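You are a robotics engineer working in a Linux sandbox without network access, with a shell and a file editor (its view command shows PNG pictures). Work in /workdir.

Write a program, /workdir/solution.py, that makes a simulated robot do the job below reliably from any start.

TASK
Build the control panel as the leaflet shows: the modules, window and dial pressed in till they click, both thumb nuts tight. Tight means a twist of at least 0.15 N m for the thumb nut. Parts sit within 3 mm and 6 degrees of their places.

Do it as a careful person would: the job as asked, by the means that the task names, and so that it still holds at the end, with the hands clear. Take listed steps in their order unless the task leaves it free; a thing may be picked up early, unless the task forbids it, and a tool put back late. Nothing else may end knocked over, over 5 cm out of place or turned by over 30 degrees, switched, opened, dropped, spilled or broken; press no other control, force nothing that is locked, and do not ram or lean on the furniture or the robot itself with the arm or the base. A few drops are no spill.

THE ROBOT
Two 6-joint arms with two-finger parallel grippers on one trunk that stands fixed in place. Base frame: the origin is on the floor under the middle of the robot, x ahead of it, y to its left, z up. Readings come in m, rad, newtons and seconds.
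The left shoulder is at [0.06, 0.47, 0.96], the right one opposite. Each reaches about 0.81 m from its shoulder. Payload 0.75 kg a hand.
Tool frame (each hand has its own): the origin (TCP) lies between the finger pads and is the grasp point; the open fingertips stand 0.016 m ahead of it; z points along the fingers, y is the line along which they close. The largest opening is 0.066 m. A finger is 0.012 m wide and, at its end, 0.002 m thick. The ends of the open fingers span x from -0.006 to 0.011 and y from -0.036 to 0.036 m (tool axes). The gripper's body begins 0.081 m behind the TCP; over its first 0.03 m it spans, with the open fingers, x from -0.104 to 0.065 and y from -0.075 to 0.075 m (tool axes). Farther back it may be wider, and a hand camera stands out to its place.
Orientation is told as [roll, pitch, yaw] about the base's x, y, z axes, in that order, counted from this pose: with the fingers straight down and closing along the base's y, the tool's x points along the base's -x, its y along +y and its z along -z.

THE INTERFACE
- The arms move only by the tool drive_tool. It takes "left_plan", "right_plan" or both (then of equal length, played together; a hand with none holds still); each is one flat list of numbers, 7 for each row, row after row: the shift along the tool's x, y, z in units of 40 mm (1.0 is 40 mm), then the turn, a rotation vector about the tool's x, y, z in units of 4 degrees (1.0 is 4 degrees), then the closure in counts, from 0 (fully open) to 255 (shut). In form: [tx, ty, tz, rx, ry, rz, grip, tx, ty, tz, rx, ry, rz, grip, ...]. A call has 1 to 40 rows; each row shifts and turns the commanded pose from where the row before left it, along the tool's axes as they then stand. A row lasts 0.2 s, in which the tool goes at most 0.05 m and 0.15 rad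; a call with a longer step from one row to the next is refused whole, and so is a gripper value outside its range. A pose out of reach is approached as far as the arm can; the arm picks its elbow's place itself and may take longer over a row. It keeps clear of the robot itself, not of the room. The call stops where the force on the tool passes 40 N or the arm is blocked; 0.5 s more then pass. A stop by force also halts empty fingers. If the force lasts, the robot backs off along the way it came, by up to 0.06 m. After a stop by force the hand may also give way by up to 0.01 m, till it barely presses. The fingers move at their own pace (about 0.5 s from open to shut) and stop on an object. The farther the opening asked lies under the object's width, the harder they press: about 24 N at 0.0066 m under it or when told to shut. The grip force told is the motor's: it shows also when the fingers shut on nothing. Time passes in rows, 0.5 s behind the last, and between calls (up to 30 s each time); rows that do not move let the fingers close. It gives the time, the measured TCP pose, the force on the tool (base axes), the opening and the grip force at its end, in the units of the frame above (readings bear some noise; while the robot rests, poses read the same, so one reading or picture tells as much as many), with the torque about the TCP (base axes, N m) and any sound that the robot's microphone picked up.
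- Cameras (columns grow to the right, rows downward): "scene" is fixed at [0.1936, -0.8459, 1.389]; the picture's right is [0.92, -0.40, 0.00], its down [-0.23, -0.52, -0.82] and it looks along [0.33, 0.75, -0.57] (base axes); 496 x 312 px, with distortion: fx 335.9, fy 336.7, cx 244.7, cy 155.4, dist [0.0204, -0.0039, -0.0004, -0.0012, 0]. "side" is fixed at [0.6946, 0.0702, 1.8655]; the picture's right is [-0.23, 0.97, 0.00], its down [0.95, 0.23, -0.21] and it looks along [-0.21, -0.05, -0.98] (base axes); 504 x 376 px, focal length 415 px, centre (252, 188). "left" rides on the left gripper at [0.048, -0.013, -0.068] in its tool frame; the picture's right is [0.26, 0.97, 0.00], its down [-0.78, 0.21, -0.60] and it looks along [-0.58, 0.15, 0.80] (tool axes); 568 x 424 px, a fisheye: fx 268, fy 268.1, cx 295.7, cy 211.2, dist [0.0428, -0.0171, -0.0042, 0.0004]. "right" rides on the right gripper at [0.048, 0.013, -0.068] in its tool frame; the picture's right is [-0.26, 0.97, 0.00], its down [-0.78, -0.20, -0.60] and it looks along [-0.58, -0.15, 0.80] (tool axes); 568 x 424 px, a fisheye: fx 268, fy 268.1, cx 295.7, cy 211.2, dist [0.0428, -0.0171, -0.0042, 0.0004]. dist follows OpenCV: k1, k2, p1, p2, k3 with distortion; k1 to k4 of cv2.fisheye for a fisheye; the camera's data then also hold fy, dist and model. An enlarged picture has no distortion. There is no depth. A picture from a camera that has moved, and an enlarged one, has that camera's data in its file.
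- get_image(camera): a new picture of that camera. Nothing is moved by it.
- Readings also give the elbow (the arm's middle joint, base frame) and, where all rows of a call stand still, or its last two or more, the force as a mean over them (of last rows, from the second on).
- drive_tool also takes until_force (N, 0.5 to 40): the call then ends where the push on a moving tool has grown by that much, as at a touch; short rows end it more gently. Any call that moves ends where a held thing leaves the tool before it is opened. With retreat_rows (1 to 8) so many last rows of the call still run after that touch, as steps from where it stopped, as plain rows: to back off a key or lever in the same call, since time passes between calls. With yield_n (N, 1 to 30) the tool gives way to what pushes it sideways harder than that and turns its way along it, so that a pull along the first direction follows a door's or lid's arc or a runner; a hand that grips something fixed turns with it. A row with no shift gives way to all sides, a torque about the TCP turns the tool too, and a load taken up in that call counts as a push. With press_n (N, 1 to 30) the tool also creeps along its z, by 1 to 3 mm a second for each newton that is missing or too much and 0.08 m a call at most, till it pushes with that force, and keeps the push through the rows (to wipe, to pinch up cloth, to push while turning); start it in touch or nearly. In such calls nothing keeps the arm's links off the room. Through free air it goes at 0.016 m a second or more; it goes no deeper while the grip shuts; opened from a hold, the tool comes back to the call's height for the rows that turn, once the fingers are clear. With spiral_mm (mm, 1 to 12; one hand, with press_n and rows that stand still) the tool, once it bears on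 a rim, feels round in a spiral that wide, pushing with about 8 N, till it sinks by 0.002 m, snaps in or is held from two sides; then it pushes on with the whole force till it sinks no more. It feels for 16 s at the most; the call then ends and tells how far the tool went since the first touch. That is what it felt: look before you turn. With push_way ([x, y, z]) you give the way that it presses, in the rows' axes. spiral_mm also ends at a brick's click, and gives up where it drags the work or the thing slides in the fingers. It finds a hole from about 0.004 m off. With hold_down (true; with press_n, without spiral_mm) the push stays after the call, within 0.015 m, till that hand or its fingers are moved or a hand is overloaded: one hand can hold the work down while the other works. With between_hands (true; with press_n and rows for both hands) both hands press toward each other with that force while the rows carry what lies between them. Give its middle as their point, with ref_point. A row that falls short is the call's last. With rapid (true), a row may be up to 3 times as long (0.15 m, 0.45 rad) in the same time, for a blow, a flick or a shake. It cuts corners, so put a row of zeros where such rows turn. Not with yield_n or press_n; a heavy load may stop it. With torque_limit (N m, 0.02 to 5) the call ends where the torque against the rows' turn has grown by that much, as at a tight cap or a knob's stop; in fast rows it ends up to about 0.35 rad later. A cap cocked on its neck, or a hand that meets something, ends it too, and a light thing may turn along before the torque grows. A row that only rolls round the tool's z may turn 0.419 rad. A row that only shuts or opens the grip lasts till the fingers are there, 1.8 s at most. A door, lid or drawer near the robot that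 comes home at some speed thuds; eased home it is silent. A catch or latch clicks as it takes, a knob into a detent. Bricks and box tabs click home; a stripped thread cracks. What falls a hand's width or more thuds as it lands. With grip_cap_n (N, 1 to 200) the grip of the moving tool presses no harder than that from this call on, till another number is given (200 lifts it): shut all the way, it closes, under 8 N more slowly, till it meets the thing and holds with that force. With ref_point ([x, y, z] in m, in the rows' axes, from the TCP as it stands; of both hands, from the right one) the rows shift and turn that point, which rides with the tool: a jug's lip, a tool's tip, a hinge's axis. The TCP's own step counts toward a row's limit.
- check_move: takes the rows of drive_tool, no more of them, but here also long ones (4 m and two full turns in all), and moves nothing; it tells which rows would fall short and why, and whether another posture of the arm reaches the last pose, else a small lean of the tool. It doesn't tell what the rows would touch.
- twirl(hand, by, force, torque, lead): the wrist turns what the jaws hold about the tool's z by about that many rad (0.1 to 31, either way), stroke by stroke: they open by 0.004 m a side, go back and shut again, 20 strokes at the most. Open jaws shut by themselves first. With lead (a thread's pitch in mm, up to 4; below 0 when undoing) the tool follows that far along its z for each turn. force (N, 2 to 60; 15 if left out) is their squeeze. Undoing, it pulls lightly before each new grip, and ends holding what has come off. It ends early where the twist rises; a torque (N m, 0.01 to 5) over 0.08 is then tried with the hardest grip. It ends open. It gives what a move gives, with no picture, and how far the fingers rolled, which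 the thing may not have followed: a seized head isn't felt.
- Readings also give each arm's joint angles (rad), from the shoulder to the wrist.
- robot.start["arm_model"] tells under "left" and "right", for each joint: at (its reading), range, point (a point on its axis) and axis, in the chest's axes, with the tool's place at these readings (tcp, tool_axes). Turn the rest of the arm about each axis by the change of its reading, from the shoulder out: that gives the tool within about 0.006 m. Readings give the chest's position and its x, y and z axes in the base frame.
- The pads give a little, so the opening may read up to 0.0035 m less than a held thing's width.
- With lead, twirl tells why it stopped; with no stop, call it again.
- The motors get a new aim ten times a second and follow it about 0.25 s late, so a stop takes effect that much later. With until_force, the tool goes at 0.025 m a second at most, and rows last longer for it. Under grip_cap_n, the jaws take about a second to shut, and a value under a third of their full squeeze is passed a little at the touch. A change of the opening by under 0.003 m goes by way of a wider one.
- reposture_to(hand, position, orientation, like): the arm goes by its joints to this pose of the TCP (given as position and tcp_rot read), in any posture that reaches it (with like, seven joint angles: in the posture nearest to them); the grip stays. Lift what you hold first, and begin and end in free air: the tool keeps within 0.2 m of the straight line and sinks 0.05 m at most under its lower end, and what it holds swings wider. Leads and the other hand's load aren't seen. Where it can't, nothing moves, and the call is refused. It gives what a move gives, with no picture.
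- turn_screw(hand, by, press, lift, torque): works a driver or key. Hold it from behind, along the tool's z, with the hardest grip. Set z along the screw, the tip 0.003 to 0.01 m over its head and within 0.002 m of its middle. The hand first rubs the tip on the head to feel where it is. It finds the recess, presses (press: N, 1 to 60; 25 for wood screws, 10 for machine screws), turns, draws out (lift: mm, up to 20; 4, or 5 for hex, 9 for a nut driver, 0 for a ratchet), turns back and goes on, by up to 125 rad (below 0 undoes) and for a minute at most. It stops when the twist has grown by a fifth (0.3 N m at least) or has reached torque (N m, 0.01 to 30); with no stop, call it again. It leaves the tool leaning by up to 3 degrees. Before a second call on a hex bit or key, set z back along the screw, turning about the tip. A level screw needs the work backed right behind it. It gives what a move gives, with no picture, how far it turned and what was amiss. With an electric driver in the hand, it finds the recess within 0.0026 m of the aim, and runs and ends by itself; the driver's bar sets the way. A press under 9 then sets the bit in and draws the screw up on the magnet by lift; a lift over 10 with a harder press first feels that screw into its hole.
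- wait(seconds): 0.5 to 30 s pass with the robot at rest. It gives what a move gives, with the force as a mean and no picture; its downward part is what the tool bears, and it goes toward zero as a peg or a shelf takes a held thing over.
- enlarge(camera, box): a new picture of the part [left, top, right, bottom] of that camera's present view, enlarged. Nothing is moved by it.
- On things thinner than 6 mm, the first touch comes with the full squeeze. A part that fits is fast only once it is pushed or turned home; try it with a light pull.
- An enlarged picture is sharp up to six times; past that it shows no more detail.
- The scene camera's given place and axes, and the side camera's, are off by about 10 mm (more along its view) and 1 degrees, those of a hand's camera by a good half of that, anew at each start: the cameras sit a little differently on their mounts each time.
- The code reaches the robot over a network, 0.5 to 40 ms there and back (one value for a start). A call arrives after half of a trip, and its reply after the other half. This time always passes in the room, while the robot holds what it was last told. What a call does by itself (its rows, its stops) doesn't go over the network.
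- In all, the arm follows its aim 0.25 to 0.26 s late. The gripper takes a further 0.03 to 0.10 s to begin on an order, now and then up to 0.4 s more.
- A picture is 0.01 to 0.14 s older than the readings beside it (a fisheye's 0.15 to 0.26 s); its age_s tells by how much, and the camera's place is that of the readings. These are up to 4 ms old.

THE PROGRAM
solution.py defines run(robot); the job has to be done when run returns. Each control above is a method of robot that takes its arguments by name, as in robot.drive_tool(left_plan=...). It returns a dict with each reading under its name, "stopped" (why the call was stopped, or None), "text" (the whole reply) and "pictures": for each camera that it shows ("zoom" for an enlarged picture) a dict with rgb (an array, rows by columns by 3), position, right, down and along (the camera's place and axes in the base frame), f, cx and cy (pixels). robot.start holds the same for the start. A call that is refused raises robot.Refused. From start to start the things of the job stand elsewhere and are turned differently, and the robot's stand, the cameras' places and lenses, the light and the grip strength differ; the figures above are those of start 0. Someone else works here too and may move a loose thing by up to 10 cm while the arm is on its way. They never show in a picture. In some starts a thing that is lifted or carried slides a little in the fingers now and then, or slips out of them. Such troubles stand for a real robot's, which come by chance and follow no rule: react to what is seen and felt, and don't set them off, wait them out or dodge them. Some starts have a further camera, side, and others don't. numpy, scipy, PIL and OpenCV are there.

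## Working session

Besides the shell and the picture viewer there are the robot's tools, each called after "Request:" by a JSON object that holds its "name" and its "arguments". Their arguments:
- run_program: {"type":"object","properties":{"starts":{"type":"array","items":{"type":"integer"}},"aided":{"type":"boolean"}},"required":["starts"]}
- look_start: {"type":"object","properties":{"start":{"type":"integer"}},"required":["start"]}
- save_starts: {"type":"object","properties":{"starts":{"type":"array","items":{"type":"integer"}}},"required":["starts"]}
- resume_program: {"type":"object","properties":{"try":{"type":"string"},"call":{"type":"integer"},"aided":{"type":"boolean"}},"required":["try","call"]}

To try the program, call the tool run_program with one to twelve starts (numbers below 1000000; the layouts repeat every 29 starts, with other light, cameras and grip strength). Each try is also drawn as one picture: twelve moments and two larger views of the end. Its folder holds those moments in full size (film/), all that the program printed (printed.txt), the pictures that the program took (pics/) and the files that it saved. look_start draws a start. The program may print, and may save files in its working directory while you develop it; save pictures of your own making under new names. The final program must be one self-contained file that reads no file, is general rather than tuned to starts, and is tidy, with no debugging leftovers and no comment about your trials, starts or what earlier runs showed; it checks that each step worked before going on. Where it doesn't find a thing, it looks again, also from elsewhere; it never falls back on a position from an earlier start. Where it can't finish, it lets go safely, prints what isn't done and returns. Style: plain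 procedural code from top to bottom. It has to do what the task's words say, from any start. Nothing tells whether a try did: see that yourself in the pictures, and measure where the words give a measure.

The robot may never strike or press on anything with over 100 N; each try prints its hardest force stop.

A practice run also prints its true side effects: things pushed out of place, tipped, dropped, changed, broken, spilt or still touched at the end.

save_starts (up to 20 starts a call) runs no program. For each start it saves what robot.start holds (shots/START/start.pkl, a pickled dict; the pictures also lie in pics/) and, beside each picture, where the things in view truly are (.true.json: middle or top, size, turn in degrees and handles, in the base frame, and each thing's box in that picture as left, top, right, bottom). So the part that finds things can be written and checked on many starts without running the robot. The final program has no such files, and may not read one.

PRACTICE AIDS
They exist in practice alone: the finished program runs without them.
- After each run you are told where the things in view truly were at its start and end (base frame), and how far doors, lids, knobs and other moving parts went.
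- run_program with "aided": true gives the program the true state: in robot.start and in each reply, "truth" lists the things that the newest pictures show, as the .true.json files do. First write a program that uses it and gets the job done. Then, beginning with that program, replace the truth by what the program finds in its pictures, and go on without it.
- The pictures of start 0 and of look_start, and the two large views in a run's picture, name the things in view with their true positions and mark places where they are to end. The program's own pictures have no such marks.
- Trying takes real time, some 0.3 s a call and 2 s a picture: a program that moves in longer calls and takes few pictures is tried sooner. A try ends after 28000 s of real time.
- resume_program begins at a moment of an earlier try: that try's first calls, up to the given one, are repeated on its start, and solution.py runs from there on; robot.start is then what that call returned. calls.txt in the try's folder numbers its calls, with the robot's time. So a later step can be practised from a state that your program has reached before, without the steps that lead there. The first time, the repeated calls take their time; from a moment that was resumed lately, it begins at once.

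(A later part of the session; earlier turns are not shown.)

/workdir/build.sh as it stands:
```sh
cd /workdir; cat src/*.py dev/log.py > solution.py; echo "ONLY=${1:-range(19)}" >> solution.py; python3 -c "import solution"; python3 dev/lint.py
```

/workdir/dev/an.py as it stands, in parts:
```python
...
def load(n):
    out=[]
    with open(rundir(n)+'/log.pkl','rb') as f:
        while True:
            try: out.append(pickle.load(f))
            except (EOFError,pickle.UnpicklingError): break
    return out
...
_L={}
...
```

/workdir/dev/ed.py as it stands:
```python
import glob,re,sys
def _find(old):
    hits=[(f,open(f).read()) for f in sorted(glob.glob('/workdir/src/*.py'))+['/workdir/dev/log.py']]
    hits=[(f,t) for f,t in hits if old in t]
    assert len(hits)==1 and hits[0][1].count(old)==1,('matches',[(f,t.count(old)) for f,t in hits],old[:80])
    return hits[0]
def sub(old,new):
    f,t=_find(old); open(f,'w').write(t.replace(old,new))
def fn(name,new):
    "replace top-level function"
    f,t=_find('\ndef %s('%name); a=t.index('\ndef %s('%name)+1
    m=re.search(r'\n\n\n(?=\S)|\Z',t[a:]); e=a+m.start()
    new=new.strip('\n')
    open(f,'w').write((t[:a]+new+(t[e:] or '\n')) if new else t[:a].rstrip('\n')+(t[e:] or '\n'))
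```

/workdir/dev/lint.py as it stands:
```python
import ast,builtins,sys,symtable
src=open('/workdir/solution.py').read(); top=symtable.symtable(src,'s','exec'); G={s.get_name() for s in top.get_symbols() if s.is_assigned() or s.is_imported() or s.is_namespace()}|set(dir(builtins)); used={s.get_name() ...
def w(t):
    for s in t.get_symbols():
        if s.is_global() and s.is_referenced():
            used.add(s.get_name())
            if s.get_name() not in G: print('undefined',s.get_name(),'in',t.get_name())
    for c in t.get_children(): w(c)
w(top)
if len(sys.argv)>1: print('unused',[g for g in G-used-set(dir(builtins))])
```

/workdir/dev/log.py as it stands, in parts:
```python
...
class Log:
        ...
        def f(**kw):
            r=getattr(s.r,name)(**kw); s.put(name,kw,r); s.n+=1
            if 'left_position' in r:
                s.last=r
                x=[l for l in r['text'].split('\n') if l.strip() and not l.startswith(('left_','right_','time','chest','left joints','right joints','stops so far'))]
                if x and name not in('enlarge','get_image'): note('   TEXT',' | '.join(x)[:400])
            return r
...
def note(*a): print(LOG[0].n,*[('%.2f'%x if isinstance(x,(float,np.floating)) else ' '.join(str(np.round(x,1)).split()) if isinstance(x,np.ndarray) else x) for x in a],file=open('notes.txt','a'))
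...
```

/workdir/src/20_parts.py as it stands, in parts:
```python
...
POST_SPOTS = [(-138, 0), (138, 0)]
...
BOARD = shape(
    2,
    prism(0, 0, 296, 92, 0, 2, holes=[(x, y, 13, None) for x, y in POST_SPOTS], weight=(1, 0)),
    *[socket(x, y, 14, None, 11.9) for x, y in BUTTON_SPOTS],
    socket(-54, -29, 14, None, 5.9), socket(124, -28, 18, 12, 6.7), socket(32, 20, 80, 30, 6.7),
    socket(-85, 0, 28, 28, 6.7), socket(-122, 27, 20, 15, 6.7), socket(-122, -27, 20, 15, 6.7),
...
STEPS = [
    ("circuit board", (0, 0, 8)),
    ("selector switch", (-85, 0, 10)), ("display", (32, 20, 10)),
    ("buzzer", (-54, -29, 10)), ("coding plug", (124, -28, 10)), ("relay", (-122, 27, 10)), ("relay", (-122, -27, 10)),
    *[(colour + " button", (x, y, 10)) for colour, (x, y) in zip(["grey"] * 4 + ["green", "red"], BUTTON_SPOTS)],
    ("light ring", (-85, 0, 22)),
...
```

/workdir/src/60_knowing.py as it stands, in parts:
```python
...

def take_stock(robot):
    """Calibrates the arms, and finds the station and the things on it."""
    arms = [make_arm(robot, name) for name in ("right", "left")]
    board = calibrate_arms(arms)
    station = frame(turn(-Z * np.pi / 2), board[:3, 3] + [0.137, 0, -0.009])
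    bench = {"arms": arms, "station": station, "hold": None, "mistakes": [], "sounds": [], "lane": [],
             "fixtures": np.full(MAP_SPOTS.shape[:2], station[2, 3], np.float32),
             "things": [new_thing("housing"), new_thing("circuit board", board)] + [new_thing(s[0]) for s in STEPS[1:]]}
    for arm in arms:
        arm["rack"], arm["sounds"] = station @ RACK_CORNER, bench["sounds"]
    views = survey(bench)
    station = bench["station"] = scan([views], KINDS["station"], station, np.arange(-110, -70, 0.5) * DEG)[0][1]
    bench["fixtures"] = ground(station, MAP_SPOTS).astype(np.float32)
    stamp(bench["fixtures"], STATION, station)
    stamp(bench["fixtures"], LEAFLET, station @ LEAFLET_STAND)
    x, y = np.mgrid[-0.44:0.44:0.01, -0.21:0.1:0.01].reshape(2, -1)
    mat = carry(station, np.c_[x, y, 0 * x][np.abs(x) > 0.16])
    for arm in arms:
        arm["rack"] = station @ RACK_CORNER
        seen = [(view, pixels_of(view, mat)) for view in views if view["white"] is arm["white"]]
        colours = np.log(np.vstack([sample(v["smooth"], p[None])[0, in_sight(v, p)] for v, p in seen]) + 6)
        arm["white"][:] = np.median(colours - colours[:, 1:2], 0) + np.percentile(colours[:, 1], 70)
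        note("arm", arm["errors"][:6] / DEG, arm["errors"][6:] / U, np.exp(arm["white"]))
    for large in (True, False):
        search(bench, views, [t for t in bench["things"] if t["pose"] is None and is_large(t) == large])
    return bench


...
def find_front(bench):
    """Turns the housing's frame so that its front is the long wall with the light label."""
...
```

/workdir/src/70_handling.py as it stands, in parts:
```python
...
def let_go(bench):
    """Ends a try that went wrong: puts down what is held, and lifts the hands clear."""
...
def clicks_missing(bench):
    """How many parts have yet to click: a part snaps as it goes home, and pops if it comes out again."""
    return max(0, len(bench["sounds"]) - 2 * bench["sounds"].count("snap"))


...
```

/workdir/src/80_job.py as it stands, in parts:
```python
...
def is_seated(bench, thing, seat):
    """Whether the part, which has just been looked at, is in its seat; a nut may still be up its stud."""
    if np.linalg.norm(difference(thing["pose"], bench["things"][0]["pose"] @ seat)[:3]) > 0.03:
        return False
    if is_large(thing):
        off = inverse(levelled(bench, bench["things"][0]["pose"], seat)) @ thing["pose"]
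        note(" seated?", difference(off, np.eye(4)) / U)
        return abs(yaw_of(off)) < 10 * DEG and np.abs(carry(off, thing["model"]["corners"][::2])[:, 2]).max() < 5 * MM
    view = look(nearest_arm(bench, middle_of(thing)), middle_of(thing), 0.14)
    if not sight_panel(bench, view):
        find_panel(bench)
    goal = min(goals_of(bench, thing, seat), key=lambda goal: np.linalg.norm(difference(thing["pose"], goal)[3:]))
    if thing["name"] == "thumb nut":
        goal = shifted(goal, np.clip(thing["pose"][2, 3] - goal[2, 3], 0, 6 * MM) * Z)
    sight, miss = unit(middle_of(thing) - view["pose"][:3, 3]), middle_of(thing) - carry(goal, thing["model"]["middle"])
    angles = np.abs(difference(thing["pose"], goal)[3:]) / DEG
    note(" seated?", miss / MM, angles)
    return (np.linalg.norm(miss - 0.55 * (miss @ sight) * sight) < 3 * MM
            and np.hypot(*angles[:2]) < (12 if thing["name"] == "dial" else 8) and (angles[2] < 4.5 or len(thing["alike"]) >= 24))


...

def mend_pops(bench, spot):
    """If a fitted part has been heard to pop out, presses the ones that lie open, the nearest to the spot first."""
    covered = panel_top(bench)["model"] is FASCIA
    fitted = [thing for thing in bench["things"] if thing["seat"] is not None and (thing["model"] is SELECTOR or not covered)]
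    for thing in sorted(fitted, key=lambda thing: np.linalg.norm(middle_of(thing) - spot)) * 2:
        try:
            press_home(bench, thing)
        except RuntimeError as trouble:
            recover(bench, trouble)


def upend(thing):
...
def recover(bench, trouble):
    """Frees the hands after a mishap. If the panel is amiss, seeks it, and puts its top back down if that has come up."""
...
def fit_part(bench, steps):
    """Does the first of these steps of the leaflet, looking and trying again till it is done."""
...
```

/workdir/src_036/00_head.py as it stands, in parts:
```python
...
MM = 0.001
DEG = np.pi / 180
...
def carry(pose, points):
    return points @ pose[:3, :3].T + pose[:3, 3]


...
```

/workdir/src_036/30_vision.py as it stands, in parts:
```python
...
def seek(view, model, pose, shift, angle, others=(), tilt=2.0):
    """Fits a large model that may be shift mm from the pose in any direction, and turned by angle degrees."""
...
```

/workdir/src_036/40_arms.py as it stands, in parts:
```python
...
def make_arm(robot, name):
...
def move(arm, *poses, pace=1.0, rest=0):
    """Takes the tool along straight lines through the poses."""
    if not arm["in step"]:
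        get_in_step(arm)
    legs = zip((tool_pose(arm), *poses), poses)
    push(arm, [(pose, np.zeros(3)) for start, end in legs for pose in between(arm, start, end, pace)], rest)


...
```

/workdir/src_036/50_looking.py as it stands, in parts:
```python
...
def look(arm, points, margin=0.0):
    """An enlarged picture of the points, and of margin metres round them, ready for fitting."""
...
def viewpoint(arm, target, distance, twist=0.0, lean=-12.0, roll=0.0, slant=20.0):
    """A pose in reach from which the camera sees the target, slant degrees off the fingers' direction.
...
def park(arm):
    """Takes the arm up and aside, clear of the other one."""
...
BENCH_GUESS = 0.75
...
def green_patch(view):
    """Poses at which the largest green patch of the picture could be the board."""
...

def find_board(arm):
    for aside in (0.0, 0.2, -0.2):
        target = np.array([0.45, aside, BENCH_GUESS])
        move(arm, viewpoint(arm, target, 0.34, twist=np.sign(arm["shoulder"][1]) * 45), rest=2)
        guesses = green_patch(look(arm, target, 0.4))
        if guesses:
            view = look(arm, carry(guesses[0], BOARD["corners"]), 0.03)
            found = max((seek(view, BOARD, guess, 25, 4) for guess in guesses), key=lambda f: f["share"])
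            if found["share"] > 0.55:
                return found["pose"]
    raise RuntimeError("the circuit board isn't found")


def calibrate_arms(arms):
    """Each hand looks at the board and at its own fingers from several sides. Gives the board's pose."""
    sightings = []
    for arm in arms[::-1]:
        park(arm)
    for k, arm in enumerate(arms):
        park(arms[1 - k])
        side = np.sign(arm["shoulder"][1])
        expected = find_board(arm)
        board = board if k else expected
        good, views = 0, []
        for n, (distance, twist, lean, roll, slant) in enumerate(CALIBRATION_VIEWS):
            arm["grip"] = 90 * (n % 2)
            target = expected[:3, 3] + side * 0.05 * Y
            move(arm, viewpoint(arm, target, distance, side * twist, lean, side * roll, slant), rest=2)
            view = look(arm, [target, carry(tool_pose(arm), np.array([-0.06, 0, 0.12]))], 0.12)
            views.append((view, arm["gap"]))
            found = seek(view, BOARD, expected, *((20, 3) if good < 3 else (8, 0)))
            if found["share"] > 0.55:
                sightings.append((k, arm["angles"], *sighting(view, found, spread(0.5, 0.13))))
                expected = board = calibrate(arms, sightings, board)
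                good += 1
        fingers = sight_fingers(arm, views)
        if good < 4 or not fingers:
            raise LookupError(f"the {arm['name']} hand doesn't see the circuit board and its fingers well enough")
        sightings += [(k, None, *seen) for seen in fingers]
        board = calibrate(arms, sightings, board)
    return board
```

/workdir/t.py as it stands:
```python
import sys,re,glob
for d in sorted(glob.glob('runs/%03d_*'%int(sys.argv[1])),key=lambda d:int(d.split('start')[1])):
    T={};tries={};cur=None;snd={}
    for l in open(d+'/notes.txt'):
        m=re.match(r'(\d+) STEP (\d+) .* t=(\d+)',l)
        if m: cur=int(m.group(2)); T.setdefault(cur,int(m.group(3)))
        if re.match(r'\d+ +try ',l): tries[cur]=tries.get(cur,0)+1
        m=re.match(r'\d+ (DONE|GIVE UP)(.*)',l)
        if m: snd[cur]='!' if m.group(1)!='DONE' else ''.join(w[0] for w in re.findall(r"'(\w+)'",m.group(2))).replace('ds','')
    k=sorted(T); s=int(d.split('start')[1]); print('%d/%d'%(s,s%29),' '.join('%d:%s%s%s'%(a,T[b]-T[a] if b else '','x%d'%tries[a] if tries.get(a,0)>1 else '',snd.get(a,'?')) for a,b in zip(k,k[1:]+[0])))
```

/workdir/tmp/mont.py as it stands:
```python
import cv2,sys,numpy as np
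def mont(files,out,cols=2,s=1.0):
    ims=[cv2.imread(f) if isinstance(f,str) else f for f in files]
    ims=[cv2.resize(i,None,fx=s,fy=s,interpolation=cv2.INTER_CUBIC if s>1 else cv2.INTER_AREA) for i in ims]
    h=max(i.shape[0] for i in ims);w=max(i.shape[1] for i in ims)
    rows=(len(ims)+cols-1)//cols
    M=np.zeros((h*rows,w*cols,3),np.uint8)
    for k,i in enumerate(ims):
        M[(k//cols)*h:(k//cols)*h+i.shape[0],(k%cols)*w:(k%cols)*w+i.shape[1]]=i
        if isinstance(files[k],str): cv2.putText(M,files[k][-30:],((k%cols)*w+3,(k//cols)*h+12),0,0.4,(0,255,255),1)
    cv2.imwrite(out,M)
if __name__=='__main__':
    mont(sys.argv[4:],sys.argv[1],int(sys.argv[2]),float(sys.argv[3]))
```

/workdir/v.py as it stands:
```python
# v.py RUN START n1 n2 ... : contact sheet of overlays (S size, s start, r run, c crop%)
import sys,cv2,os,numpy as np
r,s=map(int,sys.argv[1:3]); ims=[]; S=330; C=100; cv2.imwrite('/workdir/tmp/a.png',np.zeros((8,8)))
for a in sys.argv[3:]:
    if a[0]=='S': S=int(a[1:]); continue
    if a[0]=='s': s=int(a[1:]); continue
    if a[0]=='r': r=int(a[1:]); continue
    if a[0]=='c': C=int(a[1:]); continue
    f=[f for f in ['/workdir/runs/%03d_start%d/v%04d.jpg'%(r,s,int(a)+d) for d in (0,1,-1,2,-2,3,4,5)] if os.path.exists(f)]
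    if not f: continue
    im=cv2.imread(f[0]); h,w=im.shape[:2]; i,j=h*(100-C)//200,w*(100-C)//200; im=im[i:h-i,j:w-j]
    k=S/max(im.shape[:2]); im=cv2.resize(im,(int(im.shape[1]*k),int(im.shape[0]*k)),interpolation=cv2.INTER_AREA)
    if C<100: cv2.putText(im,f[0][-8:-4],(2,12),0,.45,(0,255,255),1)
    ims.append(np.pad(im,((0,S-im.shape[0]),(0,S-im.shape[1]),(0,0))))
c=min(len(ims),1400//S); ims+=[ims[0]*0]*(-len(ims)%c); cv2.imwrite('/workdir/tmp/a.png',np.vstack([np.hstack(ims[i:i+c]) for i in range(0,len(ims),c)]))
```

```bash
cd /workdir; python3 t.py 37; for s in 148 151 152 153 156 157 160 164 169 171; do echo -n "$s: "; grep -E "WRONG|seated\? \[[^]]*\]$|bear down|TROUBLE|set down" runs/037_start$s/notes.txt | tr -d '[]' | awk '/WRONG/{printf "| W "} /seated/{printf "z%s ",$5} /bear/{printf "BEAR "} /TROUBLE/{printf "T(%s %s %s %s) ",$3,$4,$5,$6} /set down/{printf "OFF "}'; echo; done
```

```text
148/3 0:30 1:27 14:
151/6 0:36 1:34 14:
152/7 0:42 1:58 14:
153/8 0:66 1:81 14:
156/11 0:39 1:77 14:
157/12 0:36 1:97 14:
160/15 0:198x3 1:30 14:
164/19 0:55 1:105 14:
169/24 0:64 1:70 14:
171/26 0:31 1:46 14:
148: | W z-0.3 z-0.3 | W z15.3 BEAR z0.4 
151: | W z0.6 z0.6 | W z8.4 BEAR z8.8 OFF T(the fascia isn't where) z1.1 z1.1 
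152: | W z-0.5 z-0.5 | W z7.8 BEAR z-0.2 
153: | W z21. BEAR z-1. | W z7.4 BEAR z-0.5 
156: | W z0.9 z0.9 | W z8.5 BEAR z0.7 
157: | W z0.1 z0.1 OFF | W z14.7 BEAR z0.7 
160: | W z12.3 BEAR z11.9 OFF z0.5 z0.5 | W z9.2 BEAR z0.8 
164: | W z11.7 BEAR z0.3 | W z8.4 BEAR z0.4 
169: | W z21.3 BEAR z-0.7 | W z8. BEAR z0.1 
171: | W z2. z2. | W z10.3 BEAR z10.5 OFF T(the fascia isn't where) z2.3 z2.3 
```

```bash
cd /workdir; for s in 151 171; do grep -B5 -A9 "TROUBLE" runs/037_start$s/notes.txt | cut -c1-110; echo; done
```

```text
216  examine fascia right 0.98 [-0.1 0.4 1.2] tilt 4.97 foot 1.54
216  plan right 2.69 lean 15.72 width 19.30 stretch 412.34
218  astray [20.4 15.9 6.1 0.3 0.1 0. ]
221  panel 0.86 [-0.2 -2.2 0.4 -0.1 -0. 0.3]
224  hover 0.48 [-0.9 4.1 7. -9.5 2.5 -0.2]
224 TROUBLE the fascia isn't where it was
224 STEP 14 fascia 3 call 224 t=336 cpu=73
227  examine fascia right 0.42 [-7.7 7.4 0.7] tilt 8.55 foot -1.80
230  examine fascia right 0.52 [22.1 -0.5 -3.3] tilt 7.17 foot -4.43
233  examine fascia right 0.40 [15.7 0. -3.7] tilt 2.01 foot -0.71
236  examine fascia right 0.51 [18.2 -2.1 1.4] tilt 3.48 foot 4.12
242  search fascia 1.84 [ 631. -357.2 754.4]
245  examine fascia right 0.98 [-0.6 1.5 5.9] tilt 5.06 foot 1.33
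245  plan right 4.17 lean 20.55 width 19.30 stretch 460.96
248  panel 0.89 [-0.3 -0.3 0.3 -0.1 0. -0.1]

239  examine fascia right 0.99 [0.2 0.8 4.3] tilt 5.33 foot 1.69
239  plan right 1.49 lean 11.67 width 19.30 stretch 406.92
241  astray [23.2 15.8 6.5 0.1 0. -0.1]
244  panel 0.92 [ 0.9 0.1 1.6 0.1 -0.1 -0.2]
247  hover 0.27 [-0.9 0.1 5.9 -4.7 5.4 3. ]
247 TROUBLE the fascia isn't where it was
247 STEP 14 fascia 3 call 247 t=373 cpu=77
250  examine fascia right 0.29 [ -5.7 -12.4 -15.4] tilt 16.21 foot -32.57
253  examine fascia right 0.33 [ 3.6 -12.8 -14.1] tilt 8.57 foot -14.32
256  examine fascia right 0.39 [ -5. -13.4 11.8] tilt 10.41 foot 9.95
259  examine fascia right 0.36 [ -6.5 -17. 0.3] tilt 24.27 foot -22.68
265  search fascia 1.89 [ 556.6 -377.7 758.6]
268  examine fascia right 0.98 [0.3 2.8 8.1] tilt 5.27 foot 2.29
268  plan right 3.49 lean 11.68 width 19.30 stretch 438.82
270  astray [22.7 14.8 6.4 -0.2 0.3 -0. ]
```

```bash
cd /workdir; cat > tmp/u11.py <<'E'
import sys; sys.path.insert(0,'dev')
from rp import *
for run,a,b in (((37,151),209,226),((37,171),236,249),((37,171),266,279)):
    L=load(run)
    for n in range(a,b):
        r=L[n][2]; t=[t for t in r.get('truth',[]) if t['name']=='fascia']
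        print(n,L[n][0],np.array(r['right_position'])*1e3 if 'right_position' in r else '',np.array(r['right_tcp_rot'])/DEG if 'right_position' in r else '',r.get('right_ft_force',''),[(x['centre'],x['yaw'],x['tilt']) for x in t] or '')
    print()
E
python3 tmp/u11.py; python3 v.py 37 151 S345 216 221 224 245 s171 239 244 247 268
```

```text
209 drive_tool [ 522.6 -366.4  780. ] [ -0.9 -17.  -15.3] [-3.4, -1.9, 5.5] [([0.564, -0.342, 0.763], 163.0, 2)]
210 drive_tool [ 522.6 -366.4  778.7] [ -0.9 -17.  -15.2] [-3.0, -2.3, 6.0] [([0.564, -0.342, 0.762], 163.0, 3)]
211 drive_tool [ 522.2 -366.1  778.7] [ -0.8 -16.8 -15.5] [-1.5, 0.1, -1.6] [([0.564, -0.341, 0.762], 163.0, 3)]
212 drive_tool [ 523.3 -365.6  779.1] [ -0.6 -17.  -15.4] [1.3, 0.6, -1.0] [([0.564, -0.341, 0.76], 163.0, 5)]
213 drive_tool [ 524.5 -365.1  814.8] [ -0.6 -16.9 -15.7] [-1.2, 0.3, -5.5] [([0.564, -0.341, 0.76], 163.0, 5)]
214 reposture_to [ 524.5 -365.3  815.8] [ -0.6 -17.  -15.7] [0.4, -0.8, -6.2] [([0.564, -0.341, 0.76], 163.0, 5)]
215 drive_tool [ 535.6 -341.2  931.4] [-2.1 -1.5 14.5] [-12.5, -2.7, -2.0] [([0.564, -0.341, 0.76], 163.0, 5)]
216 enlarge    [([0.564, -0.341, 0.76], 163.0, 5)]
217 reposture_to [ 535.9 -341.3  930.9] [-2.1 -1.5 14.5] [-13.5, -3.5, -1.6] [([0.564, -0.341, 0.76], 163.0, 5)]
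218 drive_tool [516.5 -46.8 909.8] [ -2.5 -13.9  88. ] [-16.3, -13.0, -2.7] [([0.564, -0.341, 0.76], 163.0, 5)]
219 reposture_to [517.4 -45.9 907.5] [ -2.7 -14.1  88. ] [8.7, 7.4, 2.0] [([0.564, -0.341, 0.76], 163.0, 5)]
220 drive_tool [516.4 -47.7 909.8] [ -2.6 -14.1  88.1] [18.9, 17.3, 1.5] [([0.564, -0.341, 0.76], 163.0, 5)]
221 enlarge    [([0.564, -0.341, 0.76], 163.0, 5)]
222 reposture_to [516.4 -47.8 909.9] [ -2.6 -14.1  88. ] [19.2, 16.2, 1.6] [([0.564, -0.341, 0.76], 163.0, 5)]
223 drive_tool [ 520.8 -369.   810.1] [  4.7 -16.9 -17.2] [2.2, -0.4, 3.4] [([0.638, -0.36, 0.76], 163.0, 5)]
224 enlarge    [([0.638, -0.36, 0.76], 163.0, 5)]
225 reposture_to [ 520.7 -369.1  809.9] [  4.7 -16.9 -17.3] [-0.1, -0.9, 2.9] [([0.638, -0.36, 0.76], 163.0, 5)]

236 drive_tool [ 482.  -362.1  809.8] [  1.  -11.6 -14.9] [-1.6, 0.3, -5.7] [([0.521, -0.331, 0.76], 166.0, 5)]
237 reposture_to [ 482.8 -361.8  810.5] [  1.  -11.6 -15. ] [-1.0, 0.0, -5.1] [([0.521, -0.331, 0.76], 166.0, 5)]
238 drive_tool [ 501.1 -331.3  922.2] [ 0.  -0.8 15.7] [-10.6, -3.7, -1.6] [([0.521, -0.331, 0.76], 166.0, 5)]
239 enlarge    [([0.521, -0.331, 0.76], 166.0, 5)]
240 reposture_to [ 501.8 -331.   921.8] [ 0.  -0.9 15.8] [-11.5, -4.0, -1.8] [([0.521, -0.331, 0.76], 166.0, 5)]
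241 drive_tool [501.  -52.1 909.9] [ -0.6 -10.4  87.2] [-16.3, -13.5, -2.8] [([0.521, -0.331, 0.76], 166.0, 5)]
242 reposture_to [501.8 -51.5 909.8] [ -0.7 -10.5  87.3] [-16.2, -14.0, -2.4] [([0.521, -0.331, 0.76], 166.0, 5)]
243 drive_tool [504.4 -54.8 907.7] [ -0.4 -10.4  87. ] [16.7, 14.2, 1.6] [([0.521, -0.331, 0.76], 166.0, 5)]
244 enlarge    [([0.521, -0.331, 0.76], 166.0, 5)]
245 reposture_to [504.4 -54.8 907.7] [ -0.4 -10.4  87. ] [16.4, 13.9, 1.1] [([0.521, -0.331, 0.76], 166.0, 5)]
246 drive_tool [ 498.2 -370.6  809.9] [  5.8 -11.  -16.2] [-2.0, -0.5, 3.8] [([0.559, -0.369, 0.76], 168.0, 5)]
247 enlarge    [([0.559, -0.369, 0.76], 168.0, 5)]
248 reposture_to [ 497.9 -370.7  808.9] [  5.8 -10.8 -16.3] [-2.7, -0.1, 3.2] [([0.559, -0.369, 0.76], 168.0, 5)]

266 reposture_to [ 520.9 -344.4  931.2] [ 2.4  3.2 60.8] [5.1, 2.5, -1.3] [([0.559, -0.369, 0.76], 168.0, 5)]
267 drive_tool [ 539.7 -369.2  919.8] [ 0.  -1.1 10.1] [12.1, 2.5, -1.0] [([0.559, -0.369, 0.76], 168.0, 5)]
268 enlarge    [([0.559, -0.369, 0.76], 168.0, 5)]
269 reposture_to [ 539.5 -370.2  919.8] [ 0.  -1.1 10. ] [6.3, 2.5, -2.7] [([0.559, -0.369, 0.76], 168.0, 5)]
270 drive_tool [502.5 -51.2 909.7] [ -0.8 -10.8  87. ] [-2.8, -3.2, 1.1] [([0.559, -0.369, 0.76], 168.0, 5)]
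271 reposture_to [502.4 -51.2 909.6] [ -0.8 -10.7  87. ] [-12.3, -10.2, -1.3] [([0.559, -0.369, 0.76], 168.0, 5)]
272 drive_tool [503.4 -55.9 906.3] [ -0.4 -10.   86.9] [0.3, 0.6, 1.5] [([0.559, -0.369, 0.76], 168.0, 5)]
273 enlarge    [([0.559, -0.369, 0.76], 168.0, 5)]
274 reposture_to [503.4 -56.  906.2] [ -0.4 -10.   86.9] [-4.1, -4.1, 1.1] [([0.559, -0.369, 0.76], 168.0, 5)]
275 drive_tool [ 539.7 -408.6  810.9] [  5.8 -11.5 -14. ] [1.8, 0.7, 3.4] [([0.559, -0.369, 0.76], 168.0, 5)]
276 enlarge    [([0.559, -0.369, 0.76], 168.0, 5)]
277 drive_tool [ 537.2 -409.1  775.7] [  5.8 -11.3 -14.4] [-0.5, -0.2, 3.1] [([0.559, -0.369, 0.76], 168.0, 5)]
278 drive_tool [ 537.9 -406.9  774.7] [  6.4 -11.4 -14.7] [1.1, 0.5, 2.8] [([0.559, -0.369, 0.76], 168.0, 5)]
[ WARN:0@0.006] global loadsave.cpp:1063 imwrite_ Unsupported depth image for selected encoder is fallbacked to CV_8U.
```

View /workdir/tmp/a.png

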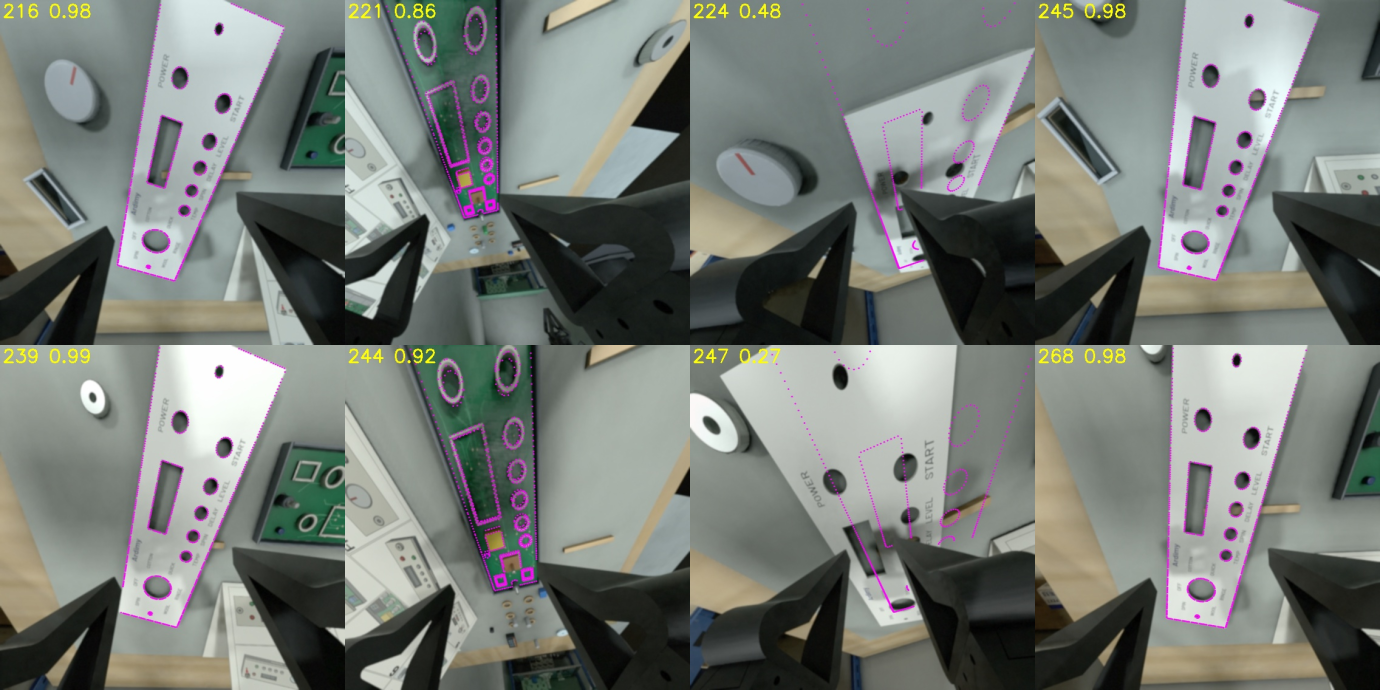

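```bash
cd /workdir; grep -h "TROUBLE" runs/03[24567]_*/notes.txt | cut -d' ' -f3- | cut -c1-70 | sed 's/row [0-9]*/row/' | sort | uniq -c | sort -rn; cat > tmp/u12.py <<'E'
import sys,glob; sys.path.insert(0,'dev')
import an,numpy as np
for d in sorted(glob.glob('runs/02[6-9]_*')+glob.glob('runs/03[012467]_*')):
    run=(int(d[5:8]),int(d.split('start')[1])); L=an.load(run); last={}; pr=None
    for n,c in enumerate(L):
        r=c[2]
        if 'left_position' not in r: continue
        for t in r.get('truth',[]):
            if t['name'] in('grey push button','relay'): continue
            p=np.array(t['centre']); q=last.get(t['name']); last[t['name']]=p
            if q is not None and np.linalg.norm(p-q)>.025 and abs(p[2]-q[2])<.003 and max(x[a+'_grip_force'] for x in (r,pr) for a in('left','right'))<8:
                print(run,n,t['name'],np.round((p-q)*1e3),[int(1e3*min(np.linalg.norm(x[a+'_position']-q) for a in('left','right'))) for x in (pr,r)])
        pr=r
    an._L.clear()
E
python3 tmp/u12.py | head -50
```

```text
     22 something is in the way
     16 there is no way to grip the relay
     15 there is no way to grip the window
     10 the selector switch has come loose
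      8 the panel isn't where it was
      6 stopped in row (right hand): the held thing left the tool; the comma
      5 the fingers missed the light ring
      5 the fascia isn't where it was
      3 the thumb nut isn't where it was
      3 the fingers missed the fascia
      3 the circuit board doesn't go into its seat
      2 the selector switch isn't where it was
      2 the right arm falls short
      2 stopped in row (left hand): the held thing left the tool; the comman
      1 the window isn't where it was
      1 the window doesn't go into its seat
      1 the thumb nut doesn't get tight
      1 the relay doesn't go into its seat
      1 the fingers missed the window
      1 the fingers missed the circuit board
      1 the fascia doesn't go into its seat
      1 the dial doesn't go into its seat
      1 the coding plug isn't where it was
      1 the buzzer isn't where it was
      1 stopped in row (right hand): the force on the tool passed its limit 
(27, 0) 1143 fascia [14. 27.  0.] [299, 66]
(27, 13) 184 buzzer [-24. -89.   0.] [465, 51]
(28, 2) 214 coding plug [73. 14.  0.] [473, 48]
(29, 19) 177 selector switch [-35.  85.   0.] [90, 45]
(31, 44) 396 fascia [-40. -31.   0.] [321, 73]
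(34, 62) 176 selector switch [ 47. -59.   0.] [242, 79]
(34, 91) 147 selector switch [ 12. -49.   0.] [243, 69]
(37, 151) 223 fascia [ 74. -19.   0.] [332, 71]
(37, 171) 246 fascia [ 38. -38.   0.] [313, 67]
```

```bash
cd /workdir; grep -c "no way" runs/03[24567]_*/notes.txt | grep -v ":0"; grep -B7 -A3 "no way" runs/035_*/notes.txt | cut -c10-130 | grep -v -E "approach|down" | head -50
```

```text
runs/032_start62/notes.txt:12
runs/032_start72/notes.txt:9
runs/034_start58/notes.txt:3
runs/034_start72/notes.txt:3
runs/035_start128/notes.txt:4
start128/notes.txt-349   press [ 0.6 -0.4 0.3] [-4. -7. -0. 1. -2. -1.]
start128/notes.txt-350   press [ 0.6 -0.4 0.2] [-4. -7. 2. 1. -4. -1.]
start128/notes.txt-351    TEXT heard: snap
start128/notes.txt-351   press [ 0.6 -0.7 -0.8] [-4. -7. 1. 3. -2. -2.]
start128/notes.txt-353 DONE coding plug ['due', 'snap']
start128/notes.txt-353 STEP 5 relay 0 call 353 t=508 cpu=100
start128/notes.txt-357  examine relay left 0.91 [ 1.1 -0.1 -0.5] tilt 0.36 foot -0.70
start128/notes.txt:357 TROUBLE there is no way to grip the relay
start128/notes.txt-357 STEP 5 relay 1 call 357 t=515 cpu=101
start128/notes.txt-360  examine relay left 0.92 [ 0. -0.1 -0.1] tilt 0.74 foot -0.82
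start128/notes.txt:360 TROUBLE there is no way to grip the relay
start128/notes.txt-360 STEP 5 relay 2 call 360 t=518 cpu=101
start128/notes.txt-363  examine relay left 0.92 [-0.1 -0.1 -0.1] tilt 0.68 foot -0.95
start128/notes.txt:363 TROUBLE there is no way to grip the relay
start128/notes.txt-363 STEP 5 relay 3 call 363 t=521 cpu=102
start128/notes.txt-366  examine relay left 0.90 [-0.2 0.4 0.7] tilt 1.09 foot -0.34
start128/notes.txt:366 TROUBLE there is no way to grip the relay
start128/notes.txt-366 STEP 5 relay 4 call 366 t=524 cpu=103
start128/notes.txt-366  slide panel right 1.39 -0.14 [-49.8 -3.9 0. ] [-27.7 -2. 0. -0. 0. 9.2]
start128/notes.txt-370  panel 0.84 [-0.7 -0.4 -1.2 -0. 0. 0.1]
```

```bash
cd /workdir/dev; python3 - <<'E'
from ed import *
sub('thing["model"]["corners"][::2])[:, 2]).max() < 5 * MM','thing["model"]["corners"][::2])[:, 2]).max() < 6 * MM')
sub('''def take_stock(robot):
    """Calibrates the arms, and finds the station and the things on it."""
    arms = [make_arm(robot, name) for name in ("right", "left")]
    board = calibrate_arms(arms)
''','''def take_stock(arms, board):
    """Finds the station round the board, and the things on it."""
''')
fn('find_board','''def find_board(arm):
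    for aside, twist in ((0, 45), (0.2, 45), (-0.2, 45), (0.1, 0), (-0.1, 0), (0.35, 80), (-0.35, 80)):
        target = np.array([0.45, aside, BENCH_GUESS])
        move(arm, viewpoint(arm, target, 0.34, np.sign(arm["shoulder"][1]) * twist), rest=2)
        guesses = green_patch(look(arm, target, 0.4))
        if guesses:
            view = look(arm, carry(guesses[0], BOARD["corners"]), 0.03)
            found = max((seek(view, BOARD, guess, 25, 4) for guess in guesses), key=lambda f: f["share"])
            note("board", found["share"])
            if found["share"] > 0.55:
                return found["pose"]
    raise RuntimeError("the circuit board isn't found")
''')
sub('''        if good < 4 or not fingers:
            raise LookupError(''','''        note("good views", good)
        if good < 4 or not fingers:
            raise RuntimeError(''')
sub('''        except RuntimeError as trouble:
            recover(bench, trouble)
    else:
        raise LookupError(f"the {name} doesn't get into its seat")''','''        except (RuntimeError, ValueError) as trouble:
            recover(bench, trouble)
    else:
        raise LookupError(f"the {name} can't be fitted")''')
sub('''        mend_pops(bench, spot)
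    note("DONE"''','''        mend_pops(bench, spot)
    if clicks_missing(bench):
        raise LookupError("a fitted part has come loose and won't click again")
    note("DONE"''')
fn('run','''def get_ready(arms):
    """Calibrates the arms and looks over the bench, more than once if need be. Gives what is known of the bench."""
    for tries_left in (2, 1, 0):
        try:
            bench = take_stock(arms, calibrate_arms(arms))
            find_front(bench)
            return bench
        except RuntimeError as trouble:
            note("TROUBLE", trouble)
            if not tries_left:
                raise


def run(robot):
    robot = Log(robot)
    arms = [make_arm(robot, name) for name in ("right", "left")]
    mishaps = (LookupError, RuntimeError, ValueError, robot.Refused)
    bench, steps = None, STEPS
    try:
        bench = get_ready(arms)
        # The nut on the robot's left comes first, since there is more room to slide the panel to the right.
        studs = iter(sorted(POST_SPOTS, key=lambda spot: -spot[0] * bench["things"][0]["pose"][1, 0]))
        steps = [(name, (*next(studs), place[2]) if name == "thumb nut" else place) for name, place in STEPS]
        while steps:
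            fit_part(bench, steps)
            steps.pop(0)
        print("The control panel is built.")
    except mishaps as trouble:
        note("GIVE UP", __import__("traceback").format_exc())
        print(f"Stopped: {trouble}. Not done: {', '.join(name for name, _ in steps)}.")
        if bench:
            with suppress(*mishaps):
                let_go(bench)
    for arm in arms:
        with suppress(*mishaps):
            park(arm)
''')
E
cd ..; grep -B3 -A12 "heard: pop" runs/035_start131/notes.txt | cut -c1-110 | tail -48;  grep -h "DONE dial" runs/03[45]*/notes.txt | cut -d' ' -f3- | sort | uniq -c
```

```text
1277    TEXT heard: snap
1277   down 3 [-0.6 -0. -2.7]
1277  try window 0 0 lean 9 -2.70 ['due', 'snap']
1279    TEXT heard: pop
1280 STEP 18 window 1 call 1280 t=1624 cpu=128
1283  examine window right 0.73 [ 0.2 0.5 -2.3] tilt 0.84 foot 28.21
1284  panel 0.94 [-0.9 -2.7 -2.2 -0. -0.1 -0.4]
1284  seated? [0.7 3.3 0.2] [0.7 0.6 0.2]
1284  plan right 0.59 lean 5.69 width 32.00 stretch 582.50
1287  hover 0.76 [-0.1 0.9 1. -2.4 0.4 -0.1]
1288   approach [-0. 1.3 -0.6] -0.07 [ 6. -6. -12. 4. 1. -3.]
1289   approach [0.5 1.4 0.5] -0.07 [ 5. -10. -5. 9. -10. -3.]
1290   approach [-0.9 -0.3 0.5] -0.06 [ 6. -13. 1. 9. -11. -2.]
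1291    TEXT heard: snap
1291  gap 30.80 32.00
1292    TEXT heard: pop
1293  hold 0.67 [ 0.7 -0. -1.5 -0. -0.2 0. ]
1293  hold 0.67 [ 0.7 -0. -1.5 -0. -0.2 0. ]
1293  seat cost 0.27 detour 2.89
1296  hold 0.68 [-0.1 -0. 0.1 0. -0.1 0. ]
1296  hold 0.68 [-0.1 -0. 0.1 0. -0.1 0. ]
1297  panel 0.87 [0.8 1.4 2.2 0. 0.2 0.2]
1298   approach [ 1.4 -0.2 0.4] -0.10 [ -6. -6. -15. -1. 5. -2.]
1299   approach [1.4 0.6 2.3] -0.21 [ -7. -11. -12. -1. -2. 0.]
1301   approach [-2.1 -1.4 0.7] -0.03 [ -4. -16. -4. 1. 1. 6.]
1302   approach [-0.3 0.4 2.1] -0.08 [ -4. -15. -9. 1. 8. 8.]
1304   approach [1. 1.9 2.6] 0.07 [ 5. -9. -17. 3. 4. 2.]
1306   approach [-0.6 -0.8 1.1] -0.06 [ 3. -14. -13. 1. 6. -3.]
     22 dial ['due', 'snap']
```

```bash
cd /workdir; sh build.sh; python3 dev/lint.py x
```

```text
unused ['ONLY', 'os', 'run', 'resume']
```

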